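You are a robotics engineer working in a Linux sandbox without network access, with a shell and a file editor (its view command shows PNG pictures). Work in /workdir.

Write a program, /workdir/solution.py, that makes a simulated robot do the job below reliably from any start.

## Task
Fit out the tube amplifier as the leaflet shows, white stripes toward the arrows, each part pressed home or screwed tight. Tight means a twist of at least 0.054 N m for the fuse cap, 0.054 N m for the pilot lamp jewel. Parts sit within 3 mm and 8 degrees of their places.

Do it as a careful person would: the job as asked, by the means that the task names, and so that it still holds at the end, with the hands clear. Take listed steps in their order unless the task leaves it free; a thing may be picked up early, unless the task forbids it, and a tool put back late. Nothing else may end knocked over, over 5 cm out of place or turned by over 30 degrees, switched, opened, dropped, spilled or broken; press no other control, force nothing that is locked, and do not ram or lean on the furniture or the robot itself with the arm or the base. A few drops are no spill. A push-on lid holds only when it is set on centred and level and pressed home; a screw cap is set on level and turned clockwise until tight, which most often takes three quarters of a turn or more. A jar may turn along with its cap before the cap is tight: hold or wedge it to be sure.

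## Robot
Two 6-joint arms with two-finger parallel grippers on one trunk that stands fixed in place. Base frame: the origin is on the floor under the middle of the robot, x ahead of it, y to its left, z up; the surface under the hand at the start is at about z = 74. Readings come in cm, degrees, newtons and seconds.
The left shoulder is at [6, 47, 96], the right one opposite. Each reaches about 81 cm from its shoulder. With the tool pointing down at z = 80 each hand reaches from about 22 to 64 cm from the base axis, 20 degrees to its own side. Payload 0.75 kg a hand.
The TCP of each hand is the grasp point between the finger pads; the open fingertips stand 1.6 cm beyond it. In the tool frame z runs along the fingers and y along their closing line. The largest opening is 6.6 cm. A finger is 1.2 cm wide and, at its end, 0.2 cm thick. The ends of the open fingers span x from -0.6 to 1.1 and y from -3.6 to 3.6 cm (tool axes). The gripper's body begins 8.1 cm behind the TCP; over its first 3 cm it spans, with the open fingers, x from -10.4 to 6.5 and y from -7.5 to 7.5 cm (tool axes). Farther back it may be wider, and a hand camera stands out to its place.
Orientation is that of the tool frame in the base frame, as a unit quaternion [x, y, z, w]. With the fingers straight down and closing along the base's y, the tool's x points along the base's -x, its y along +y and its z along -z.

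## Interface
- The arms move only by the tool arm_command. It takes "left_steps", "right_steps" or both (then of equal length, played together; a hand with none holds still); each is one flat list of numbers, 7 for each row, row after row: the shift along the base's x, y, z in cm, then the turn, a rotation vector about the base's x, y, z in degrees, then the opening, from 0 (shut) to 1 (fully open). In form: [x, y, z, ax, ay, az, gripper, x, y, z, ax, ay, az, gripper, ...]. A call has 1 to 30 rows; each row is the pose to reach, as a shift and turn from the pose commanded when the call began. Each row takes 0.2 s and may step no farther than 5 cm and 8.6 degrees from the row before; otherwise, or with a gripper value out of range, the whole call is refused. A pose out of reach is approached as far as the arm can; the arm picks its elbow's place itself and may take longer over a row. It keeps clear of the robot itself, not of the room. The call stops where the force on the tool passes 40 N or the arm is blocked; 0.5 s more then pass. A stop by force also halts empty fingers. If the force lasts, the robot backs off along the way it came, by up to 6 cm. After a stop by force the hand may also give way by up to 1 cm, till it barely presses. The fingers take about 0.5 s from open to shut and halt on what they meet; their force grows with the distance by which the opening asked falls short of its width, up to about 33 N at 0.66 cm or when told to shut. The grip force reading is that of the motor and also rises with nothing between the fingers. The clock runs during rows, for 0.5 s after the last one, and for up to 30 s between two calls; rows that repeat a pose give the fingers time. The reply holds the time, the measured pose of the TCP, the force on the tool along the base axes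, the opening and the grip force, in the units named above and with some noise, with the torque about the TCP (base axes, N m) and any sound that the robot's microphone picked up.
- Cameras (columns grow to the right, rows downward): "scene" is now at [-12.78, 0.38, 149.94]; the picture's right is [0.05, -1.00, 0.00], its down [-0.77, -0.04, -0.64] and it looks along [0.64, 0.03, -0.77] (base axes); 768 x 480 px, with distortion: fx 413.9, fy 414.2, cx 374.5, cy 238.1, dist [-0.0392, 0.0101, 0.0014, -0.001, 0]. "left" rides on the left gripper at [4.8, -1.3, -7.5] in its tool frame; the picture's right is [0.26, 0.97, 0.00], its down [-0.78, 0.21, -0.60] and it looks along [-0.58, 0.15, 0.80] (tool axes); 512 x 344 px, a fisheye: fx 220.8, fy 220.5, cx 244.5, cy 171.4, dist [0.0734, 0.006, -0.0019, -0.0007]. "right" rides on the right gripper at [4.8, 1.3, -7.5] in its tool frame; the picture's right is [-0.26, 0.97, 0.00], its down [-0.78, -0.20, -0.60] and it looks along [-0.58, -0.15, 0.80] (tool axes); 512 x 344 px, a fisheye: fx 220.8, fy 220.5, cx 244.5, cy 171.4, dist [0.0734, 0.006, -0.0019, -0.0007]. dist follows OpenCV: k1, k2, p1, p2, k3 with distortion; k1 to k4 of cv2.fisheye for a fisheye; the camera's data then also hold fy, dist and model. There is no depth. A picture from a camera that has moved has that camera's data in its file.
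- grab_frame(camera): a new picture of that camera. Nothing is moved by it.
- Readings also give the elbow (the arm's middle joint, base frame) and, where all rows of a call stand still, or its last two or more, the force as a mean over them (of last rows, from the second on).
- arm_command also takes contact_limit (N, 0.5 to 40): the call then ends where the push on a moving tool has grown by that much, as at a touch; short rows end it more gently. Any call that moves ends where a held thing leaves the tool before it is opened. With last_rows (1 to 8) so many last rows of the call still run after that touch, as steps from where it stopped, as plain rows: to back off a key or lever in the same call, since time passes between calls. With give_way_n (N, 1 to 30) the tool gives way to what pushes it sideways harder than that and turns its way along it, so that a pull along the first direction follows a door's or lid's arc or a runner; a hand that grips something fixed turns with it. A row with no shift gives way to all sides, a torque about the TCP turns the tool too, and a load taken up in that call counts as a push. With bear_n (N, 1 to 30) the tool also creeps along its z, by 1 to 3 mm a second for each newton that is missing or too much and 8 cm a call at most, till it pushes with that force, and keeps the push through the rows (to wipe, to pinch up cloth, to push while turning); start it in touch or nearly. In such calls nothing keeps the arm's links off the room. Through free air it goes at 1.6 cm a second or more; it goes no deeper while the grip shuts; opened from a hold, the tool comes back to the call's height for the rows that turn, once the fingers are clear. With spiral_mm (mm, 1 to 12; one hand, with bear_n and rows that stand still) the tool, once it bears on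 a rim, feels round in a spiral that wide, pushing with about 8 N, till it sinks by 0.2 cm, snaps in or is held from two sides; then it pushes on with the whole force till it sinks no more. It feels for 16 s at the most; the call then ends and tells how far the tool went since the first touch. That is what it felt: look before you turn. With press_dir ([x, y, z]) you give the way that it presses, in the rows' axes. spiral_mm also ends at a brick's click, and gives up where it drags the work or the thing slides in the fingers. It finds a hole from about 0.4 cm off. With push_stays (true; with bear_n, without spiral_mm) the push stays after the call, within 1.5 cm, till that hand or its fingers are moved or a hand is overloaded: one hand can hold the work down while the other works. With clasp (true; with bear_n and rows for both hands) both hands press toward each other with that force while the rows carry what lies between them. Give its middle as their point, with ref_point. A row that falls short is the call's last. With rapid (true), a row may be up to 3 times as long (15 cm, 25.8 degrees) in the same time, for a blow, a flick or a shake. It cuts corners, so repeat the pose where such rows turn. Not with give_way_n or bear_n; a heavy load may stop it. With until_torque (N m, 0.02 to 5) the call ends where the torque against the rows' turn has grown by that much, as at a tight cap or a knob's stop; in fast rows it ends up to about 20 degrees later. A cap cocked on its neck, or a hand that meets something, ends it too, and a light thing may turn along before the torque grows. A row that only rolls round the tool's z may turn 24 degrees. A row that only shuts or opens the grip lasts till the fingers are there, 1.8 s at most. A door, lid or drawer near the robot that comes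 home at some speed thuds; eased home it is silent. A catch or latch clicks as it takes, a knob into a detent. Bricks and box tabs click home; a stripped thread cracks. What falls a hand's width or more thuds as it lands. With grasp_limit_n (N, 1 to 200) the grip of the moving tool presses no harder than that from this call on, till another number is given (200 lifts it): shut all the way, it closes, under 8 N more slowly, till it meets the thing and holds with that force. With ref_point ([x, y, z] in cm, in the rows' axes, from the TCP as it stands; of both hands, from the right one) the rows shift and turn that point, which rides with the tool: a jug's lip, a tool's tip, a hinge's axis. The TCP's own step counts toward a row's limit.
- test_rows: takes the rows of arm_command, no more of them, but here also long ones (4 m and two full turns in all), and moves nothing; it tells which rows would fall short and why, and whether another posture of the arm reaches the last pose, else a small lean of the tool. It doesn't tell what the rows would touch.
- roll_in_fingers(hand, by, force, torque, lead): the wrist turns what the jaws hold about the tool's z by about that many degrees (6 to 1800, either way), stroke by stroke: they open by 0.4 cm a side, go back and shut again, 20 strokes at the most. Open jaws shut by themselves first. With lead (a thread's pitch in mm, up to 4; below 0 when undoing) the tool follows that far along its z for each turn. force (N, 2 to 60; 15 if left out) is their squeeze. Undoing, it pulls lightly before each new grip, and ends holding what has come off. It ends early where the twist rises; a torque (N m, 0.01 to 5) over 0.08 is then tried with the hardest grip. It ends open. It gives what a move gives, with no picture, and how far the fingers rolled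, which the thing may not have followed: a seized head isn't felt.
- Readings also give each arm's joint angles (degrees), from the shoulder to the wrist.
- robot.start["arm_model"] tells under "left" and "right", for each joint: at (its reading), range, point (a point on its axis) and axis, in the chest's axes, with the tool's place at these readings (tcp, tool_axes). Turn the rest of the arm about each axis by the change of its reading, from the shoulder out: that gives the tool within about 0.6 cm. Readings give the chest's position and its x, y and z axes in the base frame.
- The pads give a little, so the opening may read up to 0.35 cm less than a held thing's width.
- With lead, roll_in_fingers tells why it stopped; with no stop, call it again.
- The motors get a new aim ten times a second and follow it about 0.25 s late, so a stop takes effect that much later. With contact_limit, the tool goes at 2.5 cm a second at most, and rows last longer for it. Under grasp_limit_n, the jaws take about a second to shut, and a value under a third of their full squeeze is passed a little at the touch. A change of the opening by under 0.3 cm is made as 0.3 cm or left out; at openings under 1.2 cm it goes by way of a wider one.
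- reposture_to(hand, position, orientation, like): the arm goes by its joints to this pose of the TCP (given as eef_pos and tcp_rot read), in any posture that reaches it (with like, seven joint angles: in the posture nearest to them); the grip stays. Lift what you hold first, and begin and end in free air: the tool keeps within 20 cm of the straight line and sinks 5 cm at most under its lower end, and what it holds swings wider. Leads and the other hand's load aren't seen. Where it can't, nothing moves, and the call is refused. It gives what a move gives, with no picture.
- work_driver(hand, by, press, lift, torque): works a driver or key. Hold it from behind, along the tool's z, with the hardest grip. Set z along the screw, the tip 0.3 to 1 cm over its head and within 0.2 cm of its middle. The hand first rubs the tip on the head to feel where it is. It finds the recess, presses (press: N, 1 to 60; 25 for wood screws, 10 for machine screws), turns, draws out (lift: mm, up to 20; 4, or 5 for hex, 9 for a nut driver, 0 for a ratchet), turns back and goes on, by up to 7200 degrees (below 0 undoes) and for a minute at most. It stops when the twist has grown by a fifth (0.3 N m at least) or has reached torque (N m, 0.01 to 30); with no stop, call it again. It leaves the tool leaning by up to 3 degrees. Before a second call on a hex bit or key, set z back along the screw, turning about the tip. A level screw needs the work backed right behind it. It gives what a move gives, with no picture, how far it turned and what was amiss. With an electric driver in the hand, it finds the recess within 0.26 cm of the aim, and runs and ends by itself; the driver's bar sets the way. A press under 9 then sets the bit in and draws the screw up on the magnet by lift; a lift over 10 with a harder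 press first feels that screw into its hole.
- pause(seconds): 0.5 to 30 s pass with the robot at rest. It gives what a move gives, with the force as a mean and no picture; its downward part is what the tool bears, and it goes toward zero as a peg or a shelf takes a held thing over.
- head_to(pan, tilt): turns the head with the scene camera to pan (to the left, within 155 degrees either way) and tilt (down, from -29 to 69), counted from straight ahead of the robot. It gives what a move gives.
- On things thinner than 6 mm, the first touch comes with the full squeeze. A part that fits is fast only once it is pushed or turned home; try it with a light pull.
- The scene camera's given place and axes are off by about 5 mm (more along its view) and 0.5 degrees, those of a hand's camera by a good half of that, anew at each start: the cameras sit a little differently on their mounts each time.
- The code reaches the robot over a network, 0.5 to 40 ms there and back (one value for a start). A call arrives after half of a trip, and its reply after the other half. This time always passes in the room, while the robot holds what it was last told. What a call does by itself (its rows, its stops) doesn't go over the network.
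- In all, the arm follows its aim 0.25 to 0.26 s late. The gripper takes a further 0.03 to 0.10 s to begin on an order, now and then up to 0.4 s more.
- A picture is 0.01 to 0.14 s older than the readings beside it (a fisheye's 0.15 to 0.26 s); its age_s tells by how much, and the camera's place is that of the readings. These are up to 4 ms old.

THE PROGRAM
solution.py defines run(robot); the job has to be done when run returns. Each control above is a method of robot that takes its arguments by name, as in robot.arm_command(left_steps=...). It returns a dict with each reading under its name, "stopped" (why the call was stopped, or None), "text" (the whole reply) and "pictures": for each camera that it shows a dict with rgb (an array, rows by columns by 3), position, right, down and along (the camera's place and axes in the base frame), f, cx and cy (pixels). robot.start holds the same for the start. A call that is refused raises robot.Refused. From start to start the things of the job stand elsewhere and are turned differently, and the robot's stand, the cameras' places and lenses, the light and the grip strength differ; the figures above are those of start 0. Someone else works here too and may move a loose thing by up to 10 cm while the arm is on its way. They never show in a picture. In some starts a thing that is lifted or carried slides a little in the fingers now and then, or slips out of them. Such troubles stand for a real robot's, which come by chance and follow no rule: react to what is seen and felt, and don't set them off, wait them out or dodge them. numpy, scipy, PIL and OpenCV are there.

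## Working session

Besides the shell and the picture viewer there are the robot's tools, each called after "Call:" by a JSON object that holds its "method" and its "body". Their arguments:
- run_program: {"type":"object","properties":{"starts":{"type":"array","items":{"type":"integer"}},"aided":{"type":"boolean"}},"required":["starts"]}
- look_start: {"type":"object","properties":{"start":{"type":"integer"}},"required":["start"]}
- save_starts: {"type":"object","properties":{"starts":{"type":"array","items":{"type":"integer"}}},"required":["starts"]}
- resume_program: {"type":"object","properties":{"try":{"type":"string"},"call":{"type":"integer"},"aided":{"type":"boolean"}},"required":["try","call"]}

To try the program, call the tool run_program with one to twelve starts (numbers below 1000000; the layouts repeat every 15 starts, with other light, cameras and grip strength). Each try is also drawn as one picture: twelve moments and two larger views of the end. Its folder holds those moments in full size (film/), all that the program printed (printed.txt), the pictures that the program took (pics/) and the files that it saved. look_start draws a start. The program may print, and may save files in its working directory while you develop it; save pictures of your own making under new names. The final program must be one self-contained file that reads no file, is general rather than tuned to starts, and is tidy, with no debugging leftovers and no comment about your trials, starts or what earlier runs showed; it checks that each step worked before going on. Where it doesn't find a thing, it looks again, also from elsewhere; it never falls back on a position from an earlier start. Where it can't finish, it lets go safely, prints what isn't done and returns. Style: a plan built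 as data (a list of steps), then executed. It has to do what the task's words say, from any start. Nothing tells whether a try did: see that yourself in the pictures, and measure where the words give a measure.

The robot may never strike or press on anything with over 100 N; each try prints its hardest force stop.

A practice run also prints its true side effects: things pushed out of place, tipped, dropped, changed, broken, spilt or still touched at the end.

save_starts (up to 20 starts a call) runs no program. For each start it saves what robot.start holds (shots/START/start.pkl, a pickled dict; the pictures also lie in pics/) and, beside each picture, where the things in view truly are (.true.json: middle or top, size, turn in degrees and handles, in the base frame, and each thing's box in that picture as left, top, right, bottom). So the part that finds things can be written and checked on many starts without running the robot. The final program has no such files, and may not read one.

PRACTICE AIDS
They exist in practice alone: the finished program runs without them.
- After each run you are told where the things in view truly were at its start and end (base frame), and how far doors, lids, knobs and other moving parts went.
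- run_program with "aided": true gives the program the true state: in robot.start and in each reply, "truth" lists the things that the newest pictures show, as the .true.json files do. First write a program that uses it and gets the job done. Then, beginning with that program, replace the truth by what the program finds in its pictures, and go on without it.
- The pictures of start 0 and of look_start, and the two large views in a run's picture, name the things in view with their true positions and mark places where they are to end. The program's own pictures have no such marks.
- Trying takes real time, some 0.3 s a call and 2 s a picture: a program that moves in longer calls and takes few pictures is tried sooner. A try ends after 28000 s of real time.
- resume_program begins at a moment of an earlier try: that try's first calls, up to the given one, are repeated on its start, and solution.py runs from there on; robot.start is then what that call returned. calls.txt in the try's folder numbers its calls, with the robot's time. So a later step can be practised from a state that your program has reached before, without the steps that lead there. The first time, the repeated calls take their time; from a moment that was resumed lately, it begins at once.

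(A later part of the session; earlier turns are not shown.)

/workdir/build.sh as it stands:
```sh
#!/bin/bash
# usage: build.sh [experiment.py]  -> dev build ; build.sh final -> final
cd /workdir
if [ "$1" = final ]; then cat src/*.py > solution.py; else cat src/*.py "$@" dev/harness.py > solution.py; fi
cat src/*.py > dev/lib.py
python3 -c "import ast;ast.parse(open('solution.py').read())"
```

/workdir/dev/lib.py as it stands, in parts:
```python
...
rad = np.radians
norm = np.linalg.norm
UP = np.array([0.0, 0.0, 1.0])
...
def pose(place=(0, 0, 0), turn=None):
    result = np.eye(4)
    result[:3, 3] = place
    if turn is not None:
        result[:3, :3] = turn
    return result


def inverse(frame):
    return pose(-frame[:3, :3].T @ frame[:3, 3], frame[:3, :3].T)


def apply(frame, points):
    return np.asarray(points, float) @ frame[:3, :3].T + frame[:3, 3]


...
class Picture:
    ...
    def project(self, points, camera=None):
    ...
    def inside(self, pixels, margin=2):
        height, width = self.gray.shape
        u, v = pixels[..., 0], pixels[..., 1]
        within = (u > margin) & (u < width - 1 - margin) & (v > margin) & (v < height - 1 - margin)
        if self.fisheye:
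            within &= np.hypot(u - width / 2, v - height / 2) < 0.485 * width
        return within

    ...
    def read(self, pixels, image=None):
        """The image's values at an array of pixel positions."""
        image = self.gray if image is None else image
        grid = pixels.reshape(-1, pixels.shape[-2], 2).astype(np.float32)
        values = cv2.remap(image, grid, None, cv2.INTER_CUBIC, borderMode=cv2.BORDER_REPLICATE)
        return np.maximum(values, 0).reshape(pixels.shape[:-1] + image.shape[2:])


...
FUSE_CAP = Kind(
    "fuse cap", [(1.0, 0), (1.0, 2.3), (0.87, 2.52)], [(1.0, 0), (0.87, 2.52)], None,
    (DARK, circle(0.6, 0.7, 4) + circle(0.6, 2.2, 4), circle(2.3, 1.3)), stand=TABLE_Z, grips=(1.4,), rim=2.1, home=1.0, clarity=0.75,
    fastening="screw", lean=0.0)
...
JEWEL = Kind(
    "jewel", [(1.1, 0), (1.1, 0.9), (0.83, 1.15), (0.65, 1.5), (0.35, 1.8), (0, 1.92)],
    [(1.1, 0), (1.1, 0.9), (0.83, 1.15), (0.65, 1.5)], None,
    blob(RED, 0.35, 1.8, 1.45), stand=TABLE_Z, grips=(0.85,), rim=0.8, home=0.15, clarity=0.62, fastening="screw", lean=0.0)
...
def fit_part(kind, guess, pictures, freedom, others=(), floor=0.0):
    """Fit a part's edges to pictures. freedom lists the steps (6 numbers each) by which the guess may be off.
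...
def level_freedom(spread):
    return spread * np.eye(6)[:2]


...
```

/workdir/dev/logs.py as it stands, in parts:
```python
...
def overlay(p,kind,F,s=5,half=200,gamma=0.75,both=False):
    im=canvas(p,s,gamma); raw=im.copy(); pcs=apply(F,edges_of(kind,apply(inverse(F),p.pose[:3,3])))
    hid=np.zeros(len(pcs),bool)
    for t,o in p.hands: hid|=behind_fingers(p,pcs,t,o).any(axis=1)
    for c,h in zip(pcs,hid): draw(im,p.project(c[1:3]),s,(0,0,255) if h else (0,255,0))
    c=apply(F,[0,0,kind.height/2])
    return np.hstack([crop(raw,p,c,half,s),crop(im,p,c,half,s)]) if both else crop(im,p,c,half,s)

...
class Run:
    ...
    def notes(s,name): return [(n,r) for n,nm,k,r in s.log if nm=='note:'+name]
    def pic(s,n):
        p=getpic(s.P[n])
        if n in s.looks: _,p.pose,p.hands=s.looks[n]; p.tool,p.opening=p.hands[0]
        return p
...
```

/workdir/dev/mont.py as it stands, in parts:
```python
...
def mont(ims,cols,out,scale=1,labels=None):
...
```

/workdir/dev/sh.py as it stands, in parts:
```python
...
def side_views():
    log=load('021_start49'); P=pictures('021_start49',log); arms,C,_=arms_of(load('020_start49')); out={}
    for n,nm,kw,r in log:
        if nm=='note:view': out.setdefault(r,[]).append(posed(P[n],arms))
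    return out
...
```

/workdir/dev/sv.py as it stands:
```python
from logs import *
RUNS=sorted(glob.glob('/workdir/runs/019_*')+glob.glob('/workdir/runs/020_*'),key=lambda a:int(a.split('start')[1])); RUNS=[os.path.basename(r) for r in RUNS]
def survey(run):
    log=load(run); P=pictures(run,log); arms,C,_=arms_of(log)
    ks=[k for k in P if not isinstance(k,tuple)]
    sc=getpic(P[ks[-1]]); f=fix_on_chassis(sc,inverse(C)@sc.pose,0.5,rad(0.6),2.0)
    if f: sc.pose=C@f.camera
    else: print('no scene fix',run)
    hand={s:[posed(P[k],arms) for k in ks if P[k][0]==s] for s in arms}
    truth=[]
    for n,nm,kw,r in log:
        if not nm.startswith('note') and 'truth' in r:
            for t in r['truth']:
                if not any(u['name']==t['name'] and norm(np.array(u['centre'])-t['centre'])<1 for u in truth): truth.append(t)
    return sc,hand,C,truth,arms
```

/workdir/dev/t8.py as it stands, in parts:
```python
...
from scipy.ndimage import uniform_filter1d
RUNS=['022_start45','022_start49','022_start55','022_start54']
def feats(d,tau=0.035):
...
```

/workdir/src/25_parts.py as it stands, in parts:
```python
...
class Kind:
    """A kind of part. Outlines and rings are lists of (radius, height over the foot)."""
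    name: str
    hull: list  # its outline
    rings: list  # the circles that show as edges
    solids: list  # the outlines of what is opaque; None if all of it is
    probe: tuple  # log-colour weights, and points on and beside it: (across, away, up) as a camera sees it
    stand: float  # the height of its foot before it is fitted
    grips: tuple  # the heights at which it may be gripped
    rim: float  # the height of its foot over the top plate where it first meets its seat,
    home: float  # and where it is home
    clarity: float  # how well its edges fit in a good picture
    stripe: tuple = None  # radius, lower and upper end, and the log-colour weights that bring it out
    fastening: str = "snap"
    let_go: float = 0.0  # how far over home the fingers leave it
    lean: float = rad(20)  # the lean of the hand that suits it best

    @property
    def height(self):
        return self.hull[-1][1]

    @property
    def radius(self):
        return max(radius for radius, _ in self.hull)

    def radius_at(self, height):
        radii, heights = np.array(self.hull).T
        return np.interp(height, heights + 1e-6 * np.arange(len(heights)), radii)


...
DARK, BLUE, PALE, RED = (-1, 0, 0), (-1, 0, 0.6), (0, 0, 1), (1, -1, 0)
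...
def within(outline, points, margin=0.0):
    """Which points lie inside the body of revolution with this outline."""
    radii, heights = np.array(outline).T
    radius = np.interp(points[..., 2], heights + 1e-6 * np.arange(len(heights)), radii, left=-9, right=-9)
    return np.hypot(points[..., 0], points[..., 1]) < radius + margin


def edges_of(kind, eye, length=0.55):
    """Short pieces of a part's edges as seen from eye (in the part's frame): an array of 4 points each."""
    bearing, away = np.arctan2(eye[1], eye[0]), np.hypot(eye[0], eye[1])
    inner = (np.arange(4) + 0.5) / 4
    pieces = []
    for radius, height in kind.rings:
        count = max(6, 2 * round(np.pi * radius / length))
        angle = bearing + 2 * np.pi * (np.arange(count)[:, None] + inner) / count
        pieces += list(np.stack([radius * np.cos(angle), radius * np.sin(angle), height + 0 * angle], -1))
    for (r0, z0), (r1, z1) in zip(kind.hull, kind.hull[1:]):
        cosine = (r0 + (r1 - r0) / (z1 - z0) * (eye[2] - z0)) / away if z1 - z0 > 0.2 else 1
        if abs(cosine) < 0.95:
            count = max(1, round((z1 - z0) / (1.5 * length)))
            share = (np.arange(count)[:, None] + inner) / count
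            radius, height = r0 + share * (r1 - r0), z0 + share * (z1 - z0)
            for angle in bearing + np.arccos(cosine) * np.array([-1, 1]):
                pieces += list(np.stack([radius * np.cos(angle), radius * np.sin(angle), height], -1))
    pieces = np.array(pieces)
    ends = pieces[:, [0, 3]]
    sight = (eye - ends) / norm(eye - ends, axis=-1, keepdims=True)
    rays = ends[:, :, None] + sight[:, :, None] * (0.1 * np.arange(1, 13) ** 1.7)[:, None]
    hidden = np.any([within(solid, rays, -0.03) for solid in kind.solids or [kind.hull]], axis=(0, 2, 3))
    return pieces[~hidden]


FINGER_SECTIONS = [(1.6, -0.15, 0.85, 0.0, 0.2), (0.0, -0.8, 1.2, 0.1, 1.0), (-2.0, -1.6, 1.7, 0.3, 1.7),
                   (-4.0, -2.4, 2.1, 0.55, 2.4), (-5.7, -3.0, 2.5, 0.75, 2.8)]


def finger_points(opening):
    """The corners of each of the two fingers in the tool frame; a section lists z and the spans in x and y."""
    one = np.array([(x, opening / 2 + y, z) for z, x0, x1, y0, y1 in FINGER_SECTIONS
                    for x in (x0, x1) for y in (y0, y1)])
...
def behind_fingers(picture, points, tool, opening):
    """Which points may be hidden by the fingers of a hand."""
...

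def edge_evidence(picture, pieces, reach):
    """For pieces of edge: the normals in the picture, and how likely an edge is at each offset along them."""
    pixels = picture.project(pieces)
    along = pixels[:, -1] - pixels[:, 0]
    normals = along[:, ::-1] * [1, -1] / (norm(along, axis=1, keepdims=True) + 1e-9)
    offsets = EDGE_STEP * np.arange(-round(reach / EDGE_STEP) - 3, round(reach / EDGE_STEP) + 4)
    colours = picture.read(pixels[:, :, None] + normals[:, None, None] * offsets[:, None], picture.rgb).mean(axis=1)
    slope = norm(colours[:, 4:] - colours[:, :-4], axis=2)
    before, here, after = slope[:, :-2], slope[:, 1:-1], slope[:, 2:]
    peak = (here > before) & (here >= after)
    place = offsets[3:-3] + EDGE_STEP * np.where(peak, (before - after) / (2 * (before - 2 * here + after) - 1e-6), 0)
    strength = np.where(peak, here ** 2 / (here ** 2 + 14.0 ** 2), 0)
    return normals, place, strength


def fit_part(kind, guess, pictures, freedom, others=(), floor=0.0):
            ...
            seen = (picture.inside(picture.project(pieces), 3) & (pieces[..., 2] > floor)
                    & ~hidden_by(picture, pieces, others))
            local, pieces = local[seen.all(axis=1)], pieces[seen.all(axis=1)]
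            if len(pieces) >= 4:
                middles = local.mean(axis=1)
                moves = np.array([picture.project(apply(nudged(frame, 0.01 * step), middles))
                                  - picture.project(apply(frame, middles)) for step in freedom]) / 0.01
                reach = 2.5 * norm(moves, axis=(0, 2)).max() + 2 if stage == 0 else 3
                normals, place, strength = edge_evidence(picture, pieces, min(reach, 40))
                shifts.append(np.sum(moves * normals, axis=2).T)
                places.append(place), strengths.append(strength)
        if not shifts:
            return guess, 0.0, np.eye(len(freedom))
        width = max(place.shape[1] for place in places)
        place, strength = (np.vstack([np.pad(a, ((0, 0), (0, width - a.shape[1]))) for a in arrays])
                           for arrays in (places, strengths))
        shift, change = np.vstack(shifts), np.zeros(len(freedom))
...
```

View /workdir/v/a.png

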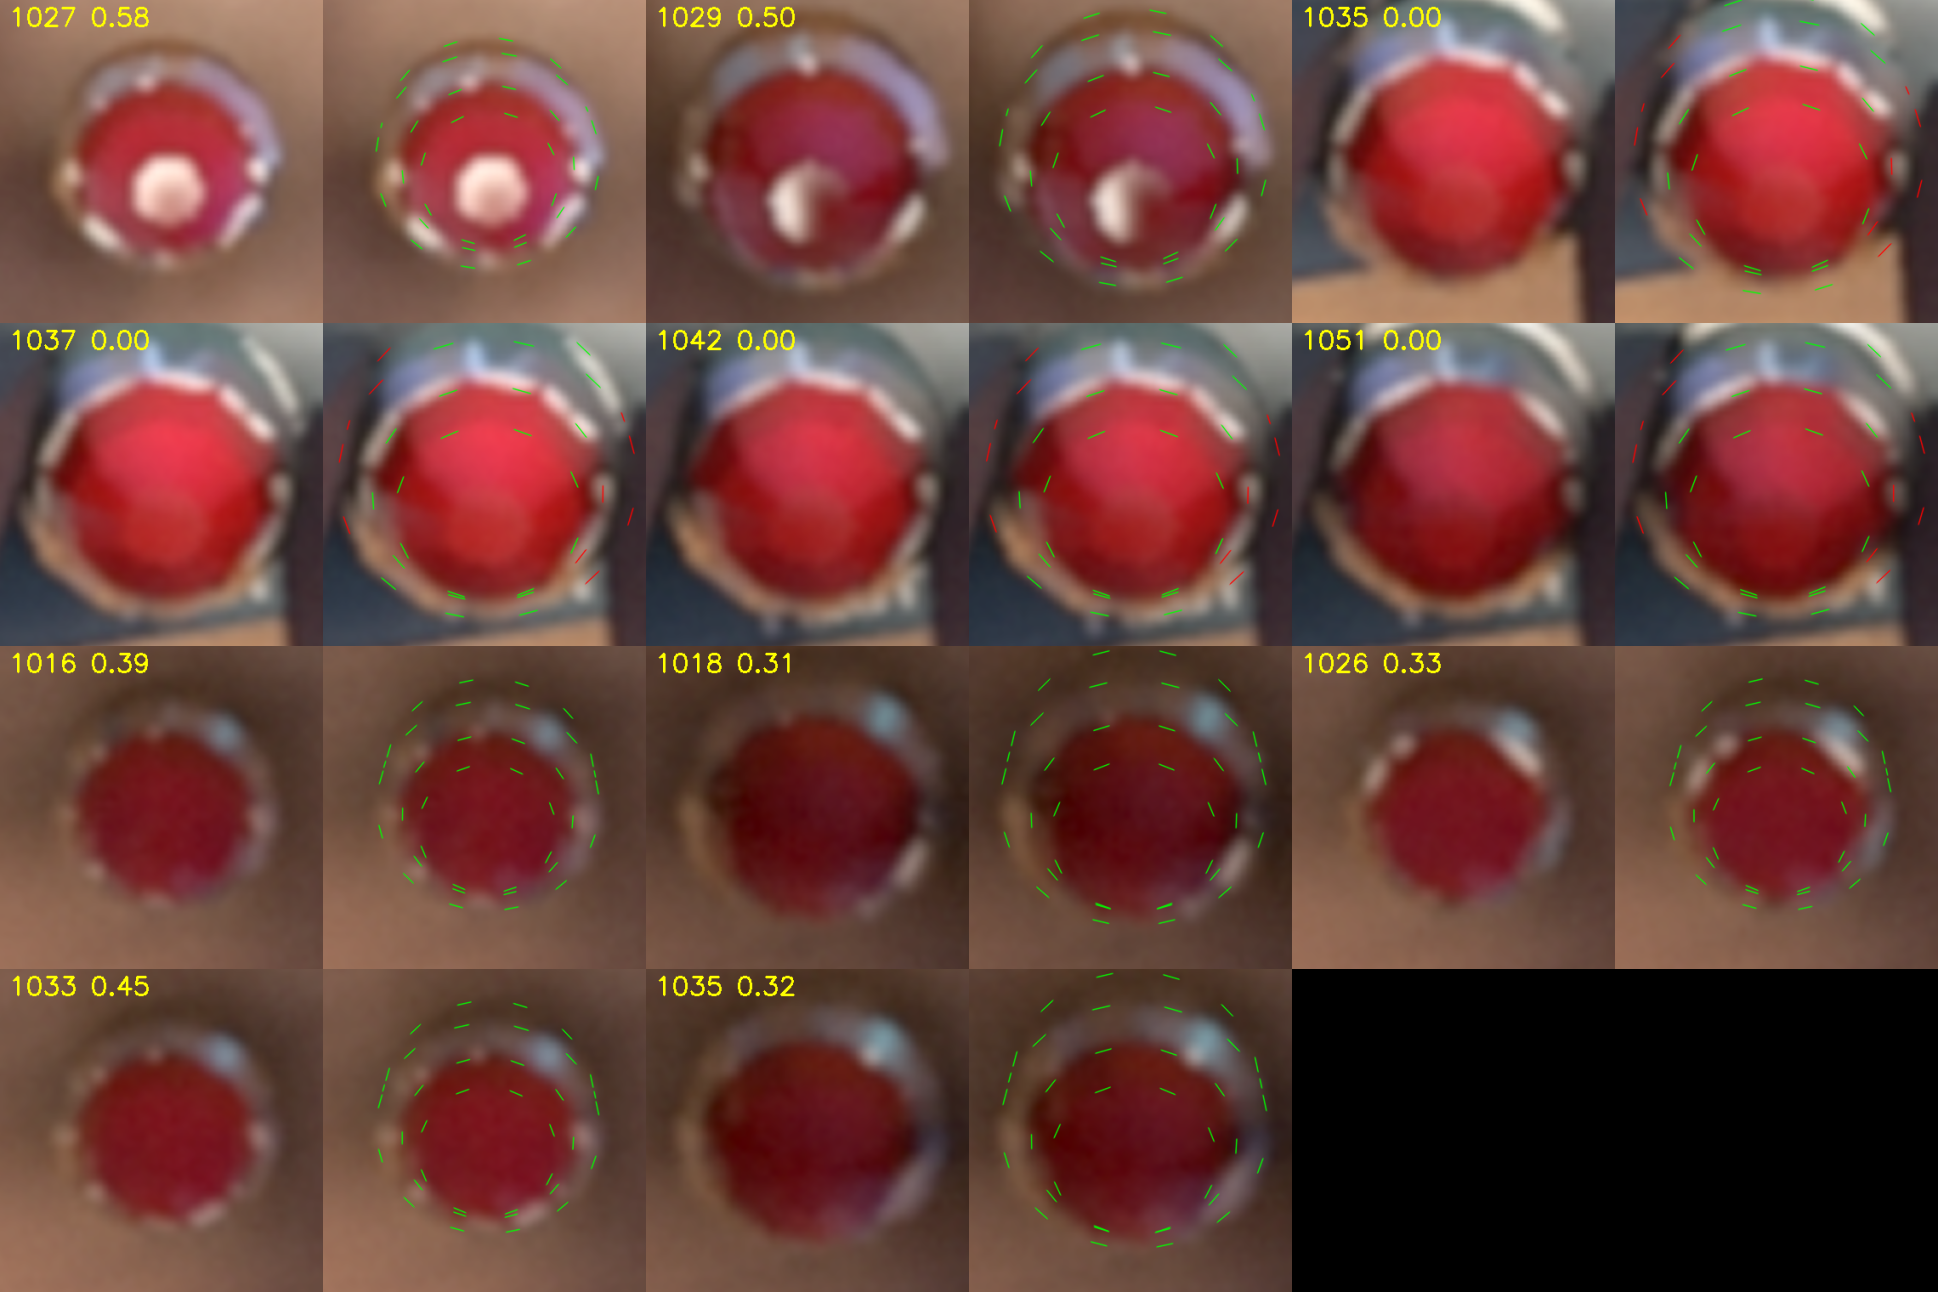

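```bash
cd /workdir && cat dev/sh.py; sed -n 1,86p dev/shape.py
```

```text
from logs import *
exec(open('/workdir/dev/e14.py').read().split('def views')[0])
IDX=dict(pre=2,power=3,jewel=0,shield=0,rect=0,cap=0,fuse=0,fcap=0,knob=1)
def side_views():
    log=load('021_start49'); P=pictures('021_start49',log); arms,C,_=arms_of(load('020_start49')); out={}
    for n,nm,kw,r in log:
        if nm=='note:view': out.setdefault(r,[]).append(posed(P[n],arms))
    return out
def elevation(p,xy,z0,z1,half,s,gamma=.65):
    d=np.array(xy)-p.pose[:2,3]; d/=norm(d); u=np.array([d[1],-d[0],0])
    a,z=np.meshgrid(np.arange(-half,half,1/s),np.arange(z1,z0,-1/s)); pts=np.r_[xy,0]+a[...,None]*u+z[...,None]*UP
    im=np.clip(255*(p.read(p.project(pts),p.rgb)[...,::-1]/255)**gamma,0,255).astype(np.uint8).copy()
    for zz in np.arange(np.ceil(z0),z1): y=int((z1-zz)*s); cv2.line(im,(0,y),(14,y),(0,255,0),1); cv2.line(im,(im.shape[1]-14,y),(im.shape[1],y),(0,255,0),1); cv2.putText(im,'%d'%zz,(0,y-2),0,.4,(0,255,0))
    for aa in np.arange(-2,3): x=int((aa+half)*s); cv2.line(im,(x,0),(x,12),(0,255,0),1)
    return im
from sh import *
from sv import *
def K(name,hull,rings,solids=None,stand=74): return Kind(name,hull,rings,solids,stand)
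def disc(r,z): return [(r,z-.03),(r,z)]
def mk(k,p):
    if k=='power':
        rb,zb,rg,zg,rd,r2,z2,rm,m1,m2=p
        return K(k,[(rb,1.4),(rb,zb),(rg,zb),(rg,zg),(r2,z2),(0,10.9)],[(rb,1.4),(rb,zb),(rd,zg),(r2,z2),(rm,m1),(rm,m2)],[[(rb,1.4),(rb,zb)],[(.65,m1),(.65,m2)],disc(rm,m1),disc(rm,m2),[(rd,zg),(r2,z2),(0,10.9)]],74.8)
    if k=='rect':
        rb,zb,r0,r1,z1,rn,zg,rd,r2,z2,rm,m1,m2=p
        return K(k,[(rb,1.4),(rb,zb),(r0,zb),(r1,z1),(2.1,8.5),(rn,10.2),(rn,zg),(r2,z2),(0,12.4)],[(rb,1.4),(rb,zb),(rd,zg),(r2,z2),(rm,m1),(rm,m2)],[[(rb,1.4),(rb,zb)],[(1.05,m1),(1.05,m2)],disc(rm,m2),[(rd,zg),(r2,z2),(0,12.4)]],74.8)
    if k=='cap':
        rb,zb,rc,zc=p
        return K(k,[(rb,1.4),(rb,zb),(rc,zb),(rc,zc),(0,8.9)],[(rb,1.4),(rc,zb),(rc,zc)],None,74.8)
    if k=='pre':
        rg,zg,rd,r2,z2,rm,m1,m2=p
        return K(k,[(rg,.7),(rg,zg),(r2,z2),(0,5.6)],[(rg,.7),(rd,zg),(r2,z2),(rm,m1),(rm,m2)],[[(.45,m1),(.45,m2)],disc(rm,m1),disc(rm,m2),[(rd,zg),(r2,z2),(0,5.6)]],75.5)
    if k=='shield':
        r,z,rt,rh,zh=p
        return K(k,[(r,0),(r,z),(rt,zh)],[(r,0),(rt,zh),(rh,zh)])
    if k=='fuse':
        r,z,zt=p
        return K(k,[(r,1.8),(r,zt)],[(r,z),(r,zt)],None,74.4)
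    if k=='jewel':
        r,z,rd,zd,r2,r3,zt=p
        return K(k,[(r,0),(r,z),(rd,zd),(r2,1.45),(r3,1.75),(0,zt)],[(r,0),(r,z),(rd,zd),(r2,1.45),(r3,1.75)])
    if k=='knob':
        r,z,r1,z1,r2,z2=p
        return K(k,[(r,0),(r,z),(r1,z1),(r2,z2)],[(r,0),(r,z),(r1,z1),(r2,z2)])
    if k=='fcap':
        r,z,r2,z2=p
        return K(k,[(r,0),(r,z),(r2,z2)],[(r,0),(r2,z2)])
P0=dict(power=[1.6,3.4,1.5,9.8,1.4,.95,10.55,1.2,5,9],rect=[1.6,3.4,1.45,2.2,7.7,1.4,11.45,1.35,.95,12.15,1.2,5.8,9.85],cap=[1.6,3.1,1.7,8.78],pre=[1.03,4.8,.95,.7,5.35,.78,2.15,4.15],
 shield=[1.37,6.05,1.2,.63,6.3],fuse=[.3,2.5,3.2],jewel=[1.05,.85,.8,1.1,.68,.42,1.9],knob=[1.55,.3,1.2,.5,1.12,2.1],fcap=[.97,2.2,.87,2.4])
NAMES=dict(power='power',rect='rectifier',cap='capacitor',pre='preamp',shield='shield',fuse='glass fuse',knob='knob')
def observations():
    obs={k:[] for k in P0}; V=side_views(); allv=[p for v in V.values() for p in v]
    for k in P0:
        for xy in TH[k]:
            for p in allv: obs[k].append((p,np.array(xy)+[-.1,.15],.3))
    obs['fcap']=[(p,V['fcap'][1].point_at((131,122),75.2)[:2],.3) for p in V['fcap']+V['knob']]+[(p,np.array([47.15,-27]),.3) for p in V['fuse']+V['cap']]
    log=load('018_start4'); P=pictures('018_start4',log); arms,C,_=arms_of(log); obs['fcap']+=[(posed(P[n],arms),np.array([47.2,-26.95]),.2) for n in (3,16)]
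    log=load('017_start4'); P=pictures('017_start4',log); obs['jewel']+=[(posed(P[n],arms),np.array([39.6,40.5]),.2) for n in (243,245)]
    for k,ns,xy in (('pre',(41,54),(51.45,30)),('shield',(95,101),(39.85,23.9)),('power',(154,162),(60.45,40.7)),('fuse',(207,214),(53.7,-32.9))): obs[k]+=[(posed(P[n],arms),np.array(xy),.2) for n in ns]
    for r in RUNS:
        sc,hand,C,truth,arms=survey(r); c=[t for t in truth if 'chassis' in t['name']][0]
        for k in NAMES:
            for t in truth:
                if NAMES[k] in t['name']:
                    for s in hand:
                        for p in hand[s][-5:]: obs[k].append((p,np.array(t['centre'][:2])+.7*(C[:2,3]-c['centre'][:2]),.45))
    for k in obs:
        kind=mk(k,P0[k]); keep=[]
        for p,xy,sd in obs[k]:
            c=np.r_[xy,kind.stand+kind.height*.6]; d=norm(c-p.pose[:3,3])
            if d<(17 if k=='fuse' else 22) and p.inside(p.project(c),25) and not behind_fingers(p,c[None],*p.hands[0])[0]: keep.append((d,p,xy,sd))
        obs[k]=[o[1:] for o in sorted(keep,key=lambda o:o[0])[:70]]
    return obs
def refine(k,obs,iters=3):
    par=np.array(P0[k],float); n=len(par)
    for it in range(iters):
        kind=mk(k,par); H=np.eye(n)/.1**2; g=(np.array(P0[k])-par)/.1**2; scs=[]; fits=[]
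        for p,xy,sd in obs:
            F,sc,cov=fit_part(kind,pose([*xy,kind.stand]),[p],np.diag([sd,sd,.08,0,0,0])[:3]); scs.append(sc); fits.append((p,F,sc))
            if sc<.25: continue
            eye=apply(inverse(F),p.pose[:3,3]); L=edges_of(kind,eye); W=apply(F,L)
            ok=(p.inside(p.project(W),3)&~behind_fingers(p,W,*p.hands[0])).all(axis=1); px=p.project(W).mean(axis=1); J=[]
            for i in range(n):
                L2=edges_of(mk(k,par+1e-5*np.eye(n)[i]),eye)
                if L2.shape!=L.shape: break
                J.append((p.project(apply(F,L2)).mean(axis=1)-px)/1e-5)
            else:
                J+=[(p.project(W+1e-4*e).mean(axis=1)-px)/1e-4 for e in np.eye(3)]
                nrm,place,st=edge_evidence(p,W[ok],3); A=np.sum(np.array(J)[:,ok]*nrm,axis=2).T
                sh=st*np.exp(-.5*(place/1.1)**2); w=sh.sum(1)/(sh.sum(1)+.15)/.6**2; d=(sh*place).sum(1)/(sh.sum(1)+1e-9)
                h=(A.T*w)@A; b=A.T@(w*d); h[n:,n:]+=np.diag([1/sd**2,1/sd**2,1/.08**2]); b[-1]-=(F[2,3]-kind.stand)/.08**2; X=np.linalg.solve(h[n:,n:],h[n:,:n])
                H+=h[:n,:n]-h[:n,n:]@X; g+=b[:n]-X.T@b[n:]
        par=par+np.linalg.solve(H,g)
    print(k,len(obs),'score %.2f'%np.median(scs),np.round(par,3).tolist(),'sd',np.sqrt(np.diag(np.linalg.inv(H))).max().round(3),'dz %.2f'%np.median([F[2,3]-kind.stand for p,F,s in fits]))
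    return par,fits
if __name__=='__main__':
    obs=observations(); ims=[]; out={}
    for k in P0:
        par,fits=refine(k,obs[k],5); out[k]=par
        for p,F,sc in fits[1:4:2]: ims.append(overlay(p,mk(k,par),F,3 if k in('power','rect','cap') else 4 if k in ('pre','shield') else 6,170))
    mont(ims,6,'../v/a.png'); pickle.dump(out,open('shape.pkl','wb'))
```

```bash
cd /workdir/dev && python3 - <<'E'
from sh import *
V=side_views()
ims=[]
for p in V['jewel']:
    F,fit,_=fit_part(JEWEL,pose([39.55,40.6,74]),[p],level_freedom(.3)); print(F[:2,3],fit,np.degrees(np.arcsin((p.pose[2,3]-75)/norm(p.pose[:3,3]-F[:3,3]-UP))))
    ims.append(overlay(p,JEWEL,F,s=9,half=260,both=True))
R=Run('022_start55')
for n in (887,889,895,904):
    p=R.pic(n); F=[r[1] for k,r in R.notes('locate')+R.notes('view') if k==n][0]
    ims.append(overlay(p,FUSE_CAP,F,s=6,half=260,both=True,gamma=.5))
while len(ims)%2: ims.append(0*ims[0])
cv2.imwrite('../v/a.png',cv2.resize(np.vstack([np.hstack(ims[i:i+2]) for i in range(0,len(ims),2)]),None,fx=.8,fy=.8,interpolation=cv2.INTER_AREA))
E
```

```text
[39.73 40.51] 0.6305712344183416 17.3879186664326
[39.72 40.57] 0.6662488926898192 24.302569290610844
[39.73 40.56] 0.5330396038209786 49.15974331933991
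```

View /workdir/v/a.png

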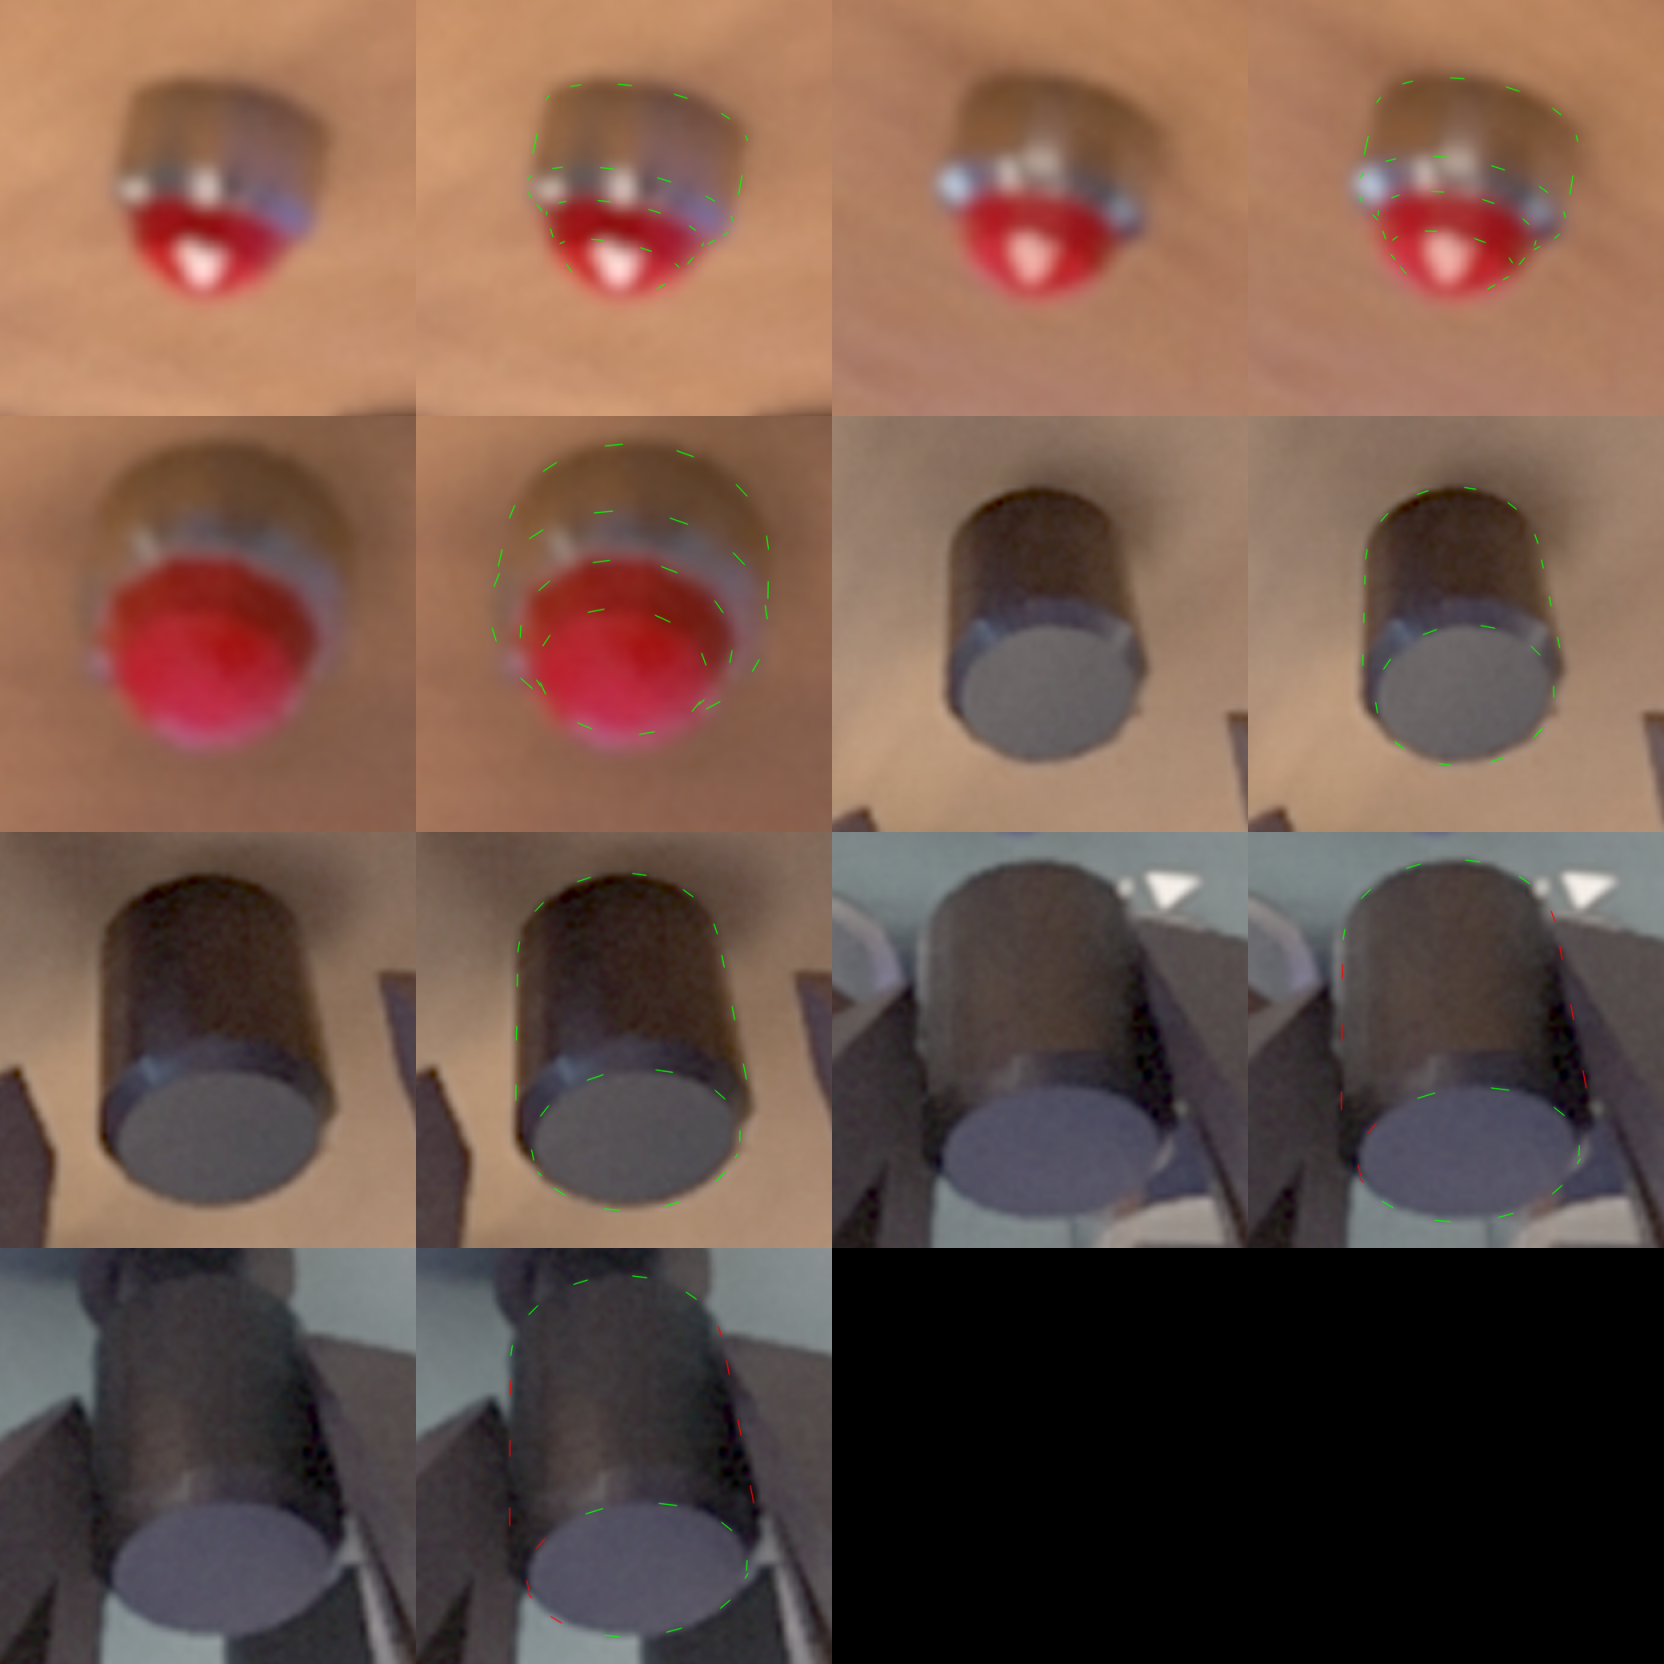

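```bash
cd /workdir && python3 - <<'E'
import re
s=open('src/25_parts.py').read()
s=s.replace('''    lean: float = rad(20)  # the lean of the hand that suits it best
''','''    lean: float = rad(20)  # the lean of the hand that suits it best
    tint: tuple = None  # the log-colour weights in which its edges show, if not in plain colour
''')
s=s.replace('''def edge_evidence(picture, pieces, reach):''','''def edge_evidence(picture, pieces, reach, tint=None):''')
s=s.replace('''    slope = norm(colours[:, 4:]''','''    if tint:
        colours = 70 * np.log(colours + 12) @ np.array(tint)[:, None]
    slope = norm(colours[:, 4:]''')
s=s.replace("edge_evidence(picture, pieces, min(reach, 40))","edge_evidence(picture, pieces, min(reach, 40), kind.tint)")
open('src/25_parts.py','w').write(s)
E
./build.sh dev/trace.py; cd dev; cat > t13.py <<'E'
from sh import *
import dataclasses
def mk(p):
    rd,zd,r2,r3,z3=p
    return dataclasses.replace(JEWEL,hull=[(rd,zd),(r2,1.55),(r3,z3),(0,z3+.04)],rings=[(rd,zd),(r2,1.55),(r3,z3)],tint=RED)
V=side_views(); obs=[(p,np.array([39.72,40.55,74])) for p in V['jewel']+V['shield']+V['pre']+V['power']]
for run in ('022_start55','022_start49'):
    R=Run(run); obs+=[(R.pic(n),r[1][:3,3]) for n,r in dict(R.notes('locate')).items() if r[0]=='jewel']
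    obs+=[(R.pic(n),r[1][:3,3]) for n,r in R.notes('view') if r[0]=='jewel'][:4]
obs=[(p,x) for p,x in obs if norm(p.pose[:3,3]-x)<22 and p.inside(p.project(x+UP),20) and not behind_fingers(p,(x+1.9*UP)[None],*p.hands[0])[0]]
P0=np.array([.87,1.12,.7,.33,1.9]); par=P0.copy(); n=5
for it in range(6):
    kind=mk(par); H=np.eye(n)/.1**2; g=(P0-par)/.1**2; fits=[]
    for p,x in obs:
        sz=.03 if x[2]<75 else .2
        F,sc,cov=fit_part(kind,pose(x),[p],np.diag([.2,.2,sz,0,0,0])[:3]); fits.append((p,F,sc))
        eye=apply(inverse(F),p.pose[:3,3]); L=edges_of(kind,eye); W=apply(F,L)
        ok=(p.inside(p.project(W),3)&~behind_fingers(p,W,*p.hands[0])).all(axis=1); px=p.project(W).mean(axis=1); J=[]
        for i in range(n):
            L2=edges_of(mk(par+1e-5*np.eye(n)[i]),eye)
            if L2.shape!=L.shape: break
            J.append((p.project(apply(F,L2)).mean(axis=1)-px)/1e-5)
        else:
            J+=[(p.project(W+1e-4*e).mean(axis=1)-px)/1e-4 for e in np.eye(3)]
            nrm,place,st=edge_evidence(p,W[ok],3,RED); A=np.sum(np.array(J)[:,ok]*nrm,axis=2).T
            sh=st*np.exp(-.5*(place/1.1)**2); w=sh.sum(1)/(sh.sum(1)+.15)/.6**2; d=(sh*place).sum(1)/(sh.sum(1)+1e-9)
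            h=(A.T*w)@A; b=A.T@(w*d); h[n:,n:]+=np.diag([1/.2**2,1/.2**2,1/sz**2]); b[-1]-=(F[2,3]-x[2])/sz**2; X=np.linalg.solve(h[n:,n:],h[n:,:n])
            H+=h[:n,:n]-h[:n,n:]@X; g+=b[:n]-X.T@b[n:]
    par=par+np.linalg.solve(H,g); print(par.round(3))
for (p,F,sc),(_,x) in zip(fits,obs): print(F[:3,3],F[:3,3]-x,round(sc,2))
mont([overlay(p,mk(par),F,7,150) for p,F,sc in fits],6,'../v/a.png')
E
python3 t13.py
```

```text
[0.81 1.2  0.69 0.32 1.91]
[0.79 1.22 0.69 0.31 1.91]
[0.78 1.21 0.69 0.31 1.91]
[0.78 1.21 0.69 0.3  1.92]
[0.77 1.21 0.69 0.3  1.92]
[0.77 1.22 0.7  0.3  1.93]
[39.67 40.64 73.98] [-0.05  0.09 -0.02] 0.42
[39.63 40.46 73.98] [-0.09 -0.09 -0.02] 0.6
[39.62 40.57 73.99] [-0.1   0.02 -0.01] 0.57
[39.7 40.5 74. ] [-0.02 -0.05 -0.  ] 0.57
[42.17 42.35 74.01] [-0.01  0.04  0.01] 0.51
[42.17 42.35 74.01] [-0.02  0.05  0.01] 0.39
[47.43 11.49 83.  ] [ 0.01  0.   -0.13] 0.43
[47.43 11.44 81.48] [-0.06  0.02 -0.29] 0.48
[47.28 11.34 80.8 ] [-0.05  0.01 -0.26] 0.43
[47.05 11.31 80.42] [ 0.06  0.01 -0.08] 0.46
[39.59 40.58 74.  ] [-0.06  0.03 -0.  ] 0.47
[39.58 40.6  74.  ] [-0.07  0.05 -0.  ] 0.41
[39.61 40.59 73.99] [ 0.02 -0.09 -0.01] 0.39
[39.56 40.63 74.  ] [-0.06  0.05  0.  ] 0.5
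[39.6  40.59 73.99] [-0.02  0.02 -0.01] 0.34
```

View /workdir/v/a.png

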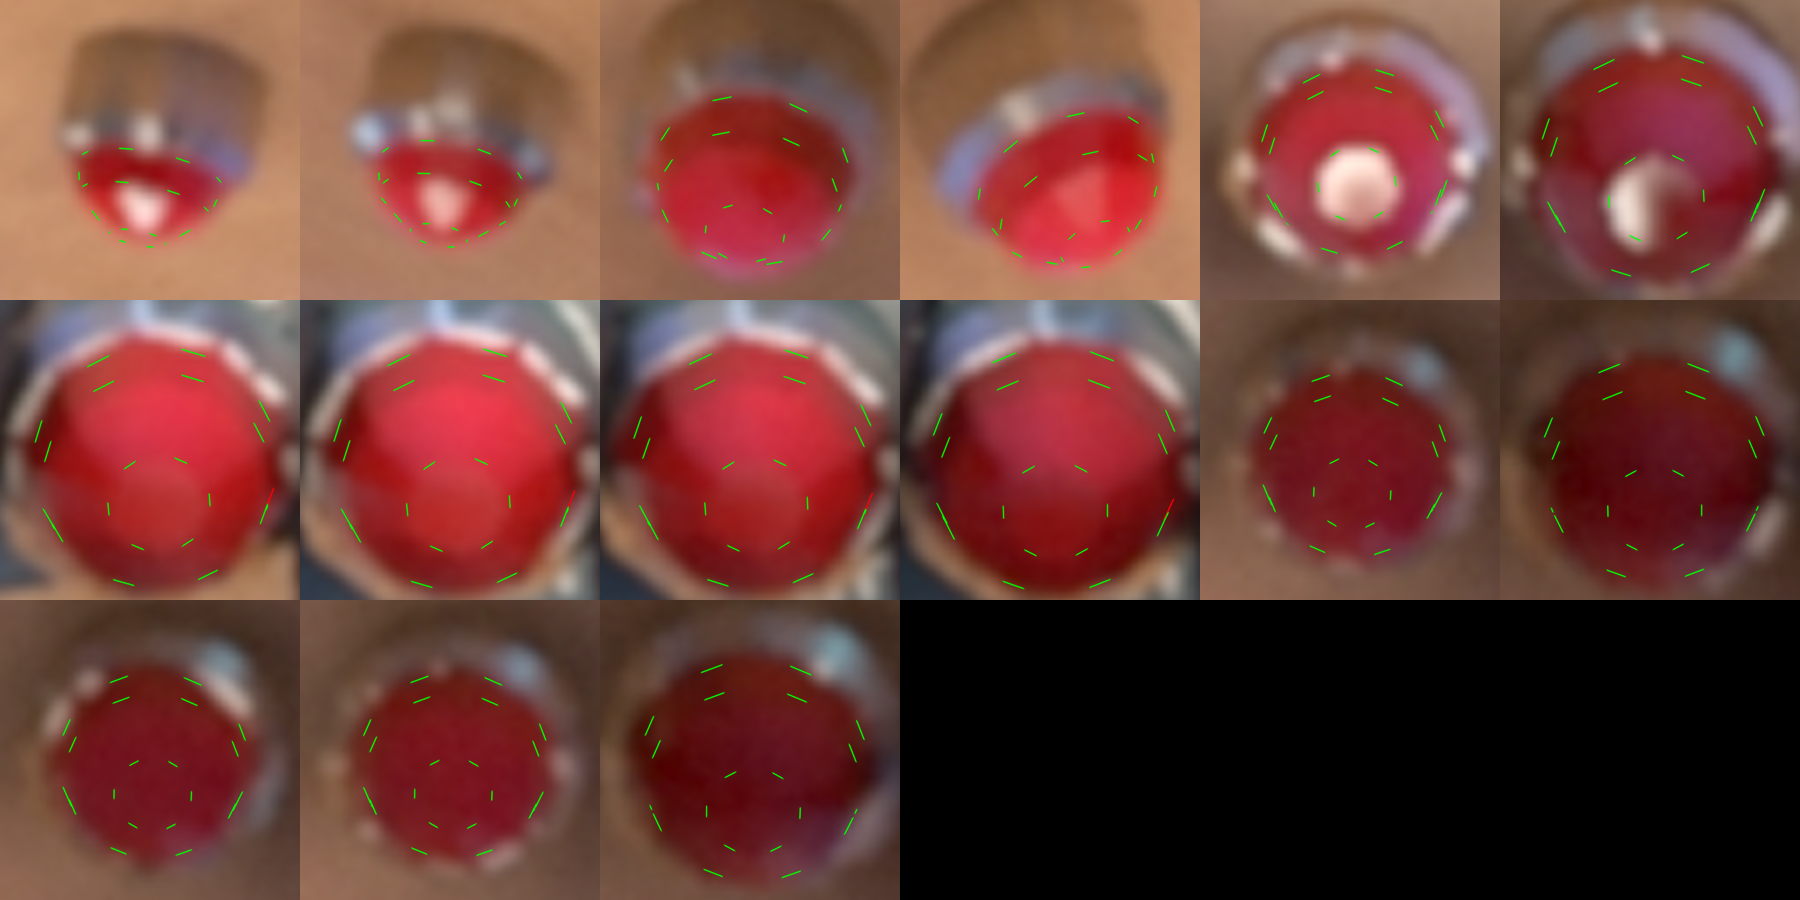

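```bash
cd /workdir && python3 - <<'E'
s=open('src/25_parts.py').read()
s=s.replace("tint: tuple = None  # the log-colour weights in which","tint: tuple = None  # the colour weights in which")
s=s.replace("colours = 70 * np.log(colours + 12) @ np.array(tint)[:, None]","colours = colours @ np.array(tint)[:, None]")
old=s[s.index("def edges_of("):s.index("FINGER_SECTIONS =")]
new='''def edges_of(kind, eye, length=0.55):
    """Short pieces of a part's edges as seen from eye (in the part's frame): an array of 4 points each."""
    bearing, away = np.arctan2(eye[1], eye[0]), np.hypot(eye[0], eye[1])
    inner = (np.arange(4) + 0.5) / 4

    def arc(radius, height, start, end):
        count = max(1, round((end - start) * max(radius, 0.53) / length))
        angle = bearing + start + (end - start) * (np.arange(count)[:, None] + inner) / count
        return list(np.stack([radius * np.cos(angle), radius * np.sin(angle), height + 0 * angle], -1))

    pieces, before = [piece for ring in kind.rings for piece in arc(*ring, 0, 2 * np.pi)], None
    for (r0, z0), (r1, z1) in zip(kind.hull, kind.hull[1:]):
        cosine = (r0 + (r1 - r0) / (z1 - z0 + 1e-6) * (eye[2] - z0)) / away
        graze = np.arccos(np.clip(cosine, -1, 1))
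        if before is not None and graze > before + 0.3 and (r0, z0) not in kind.rings:
            pieces += arc(r0, z0, before, graze) + arc(r0, z0, -graze, -before)
        if abs(cosine) < 0.95 and z1 - z0 > 0.2:
            count = max(1, round((z1 - z0) / (1.5 * length)))
            share = (np.arange(count)[:, None] + inner) / count
            radius, height = r0 + share * (r1 - r0), z0 + share * (z1 - z0)
            for angle in (bearing - graze, bearing + graze):
                pieces += list(np.stack([radius * np.cos(angle), radius * np.sin(angle), height], -1))
        before = graze
    pieces = np.array(pieces)
    ends = pieces[:, [0, 3]]
    sight = (eye - ends) / norm(eye - ends, axis=-1, keepdims=True)
    rays = ends[:, :, None] + sight[:, :, None] * (0.1 * np.arange(1, 13) ** 1.7)[:, None]
    hidden = np.any([within(solid, rays, -0.03) for solid in kind.solids or [kind.hull]], axis=(0, 2, 3))
    return pieces[~hidden & (pieces[:, 0, 2] >= kind.rings[0][1])]


'''
s=s.replace(old,new)
open('src/25_parts.py','w').write(s)
s=open('dev/t13.py').read()
s=s.replace("hull=[(rd,zd),(r2,1.55),(r3,z3),(0,z3+.04)],rings=[(rd,zd),(r2,1.55),(r3,z3)]","hull=[(1.1,0),(1.1,.9),(rd,zd),(r2,1.55),(r3,z3),(0,z3+.04)],rings=[(rd,zd)]")
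open('dev/t13.py','w').write(s)
E
./build.sh dev/trace.py; cd dev; python3 t13.py
```

```text
[0.83 1.12 0.68 0.29 1.84]
[0.83 1.1  0.67 0.29 1.84]
[0.83 1.1  0.67 0.29 1.84]
[0.83 1.1  0.67 0.29 1.84]
[0.83 1.1  0.67 0.29 1.84]
[0.83 1.1  0.67 0.29 1.84]
[39.76 40.43 74.01] [ 0.04 -0.12  0.01] 0.86
[39.79 40.59 74.  ] [ 0.07  0.04 -0.  ] 0.86
[39.73 40.56 74.  ] [0.01 0.01 0.  ] 0.82
[39.7  40.67 74.01] [-0.02  0.12  0.01] 0.91
[42.18 42.31 74.  ] [0.01 0.   0.  ] 0.84
[42.16 42.28 74.01] [-0.02 -0.03  0.01] 0.5
[47.42 11.49 83.05] [ 0.    0.   -0.08] 0.62
[47.42 11.46 81.57] [-0.07  0.03 -0.2 ] 0.61
[47.28 11.36 80.93] [-0.04  0.03 -0.14] 0.6
[46.97 11.3  80.28] [-0.02 -0.   -0.22] 0.55
[39.65 40.55 74.  ] [0.01 0.   0.  ] 0.62
[39.65 40.54 74.  ] [ 0.01 -0.01  0.  ] 0.37
[39.66 40.57 74.  ] [ 0.08 -0.1   0.  ] 0.64
[39.63 40.59 74.  ] [0.01 0.02 0.  ] 0.64
[39.64 40.56 74.  ] [ 0.02 -0.01  0.  ] 0.41
```

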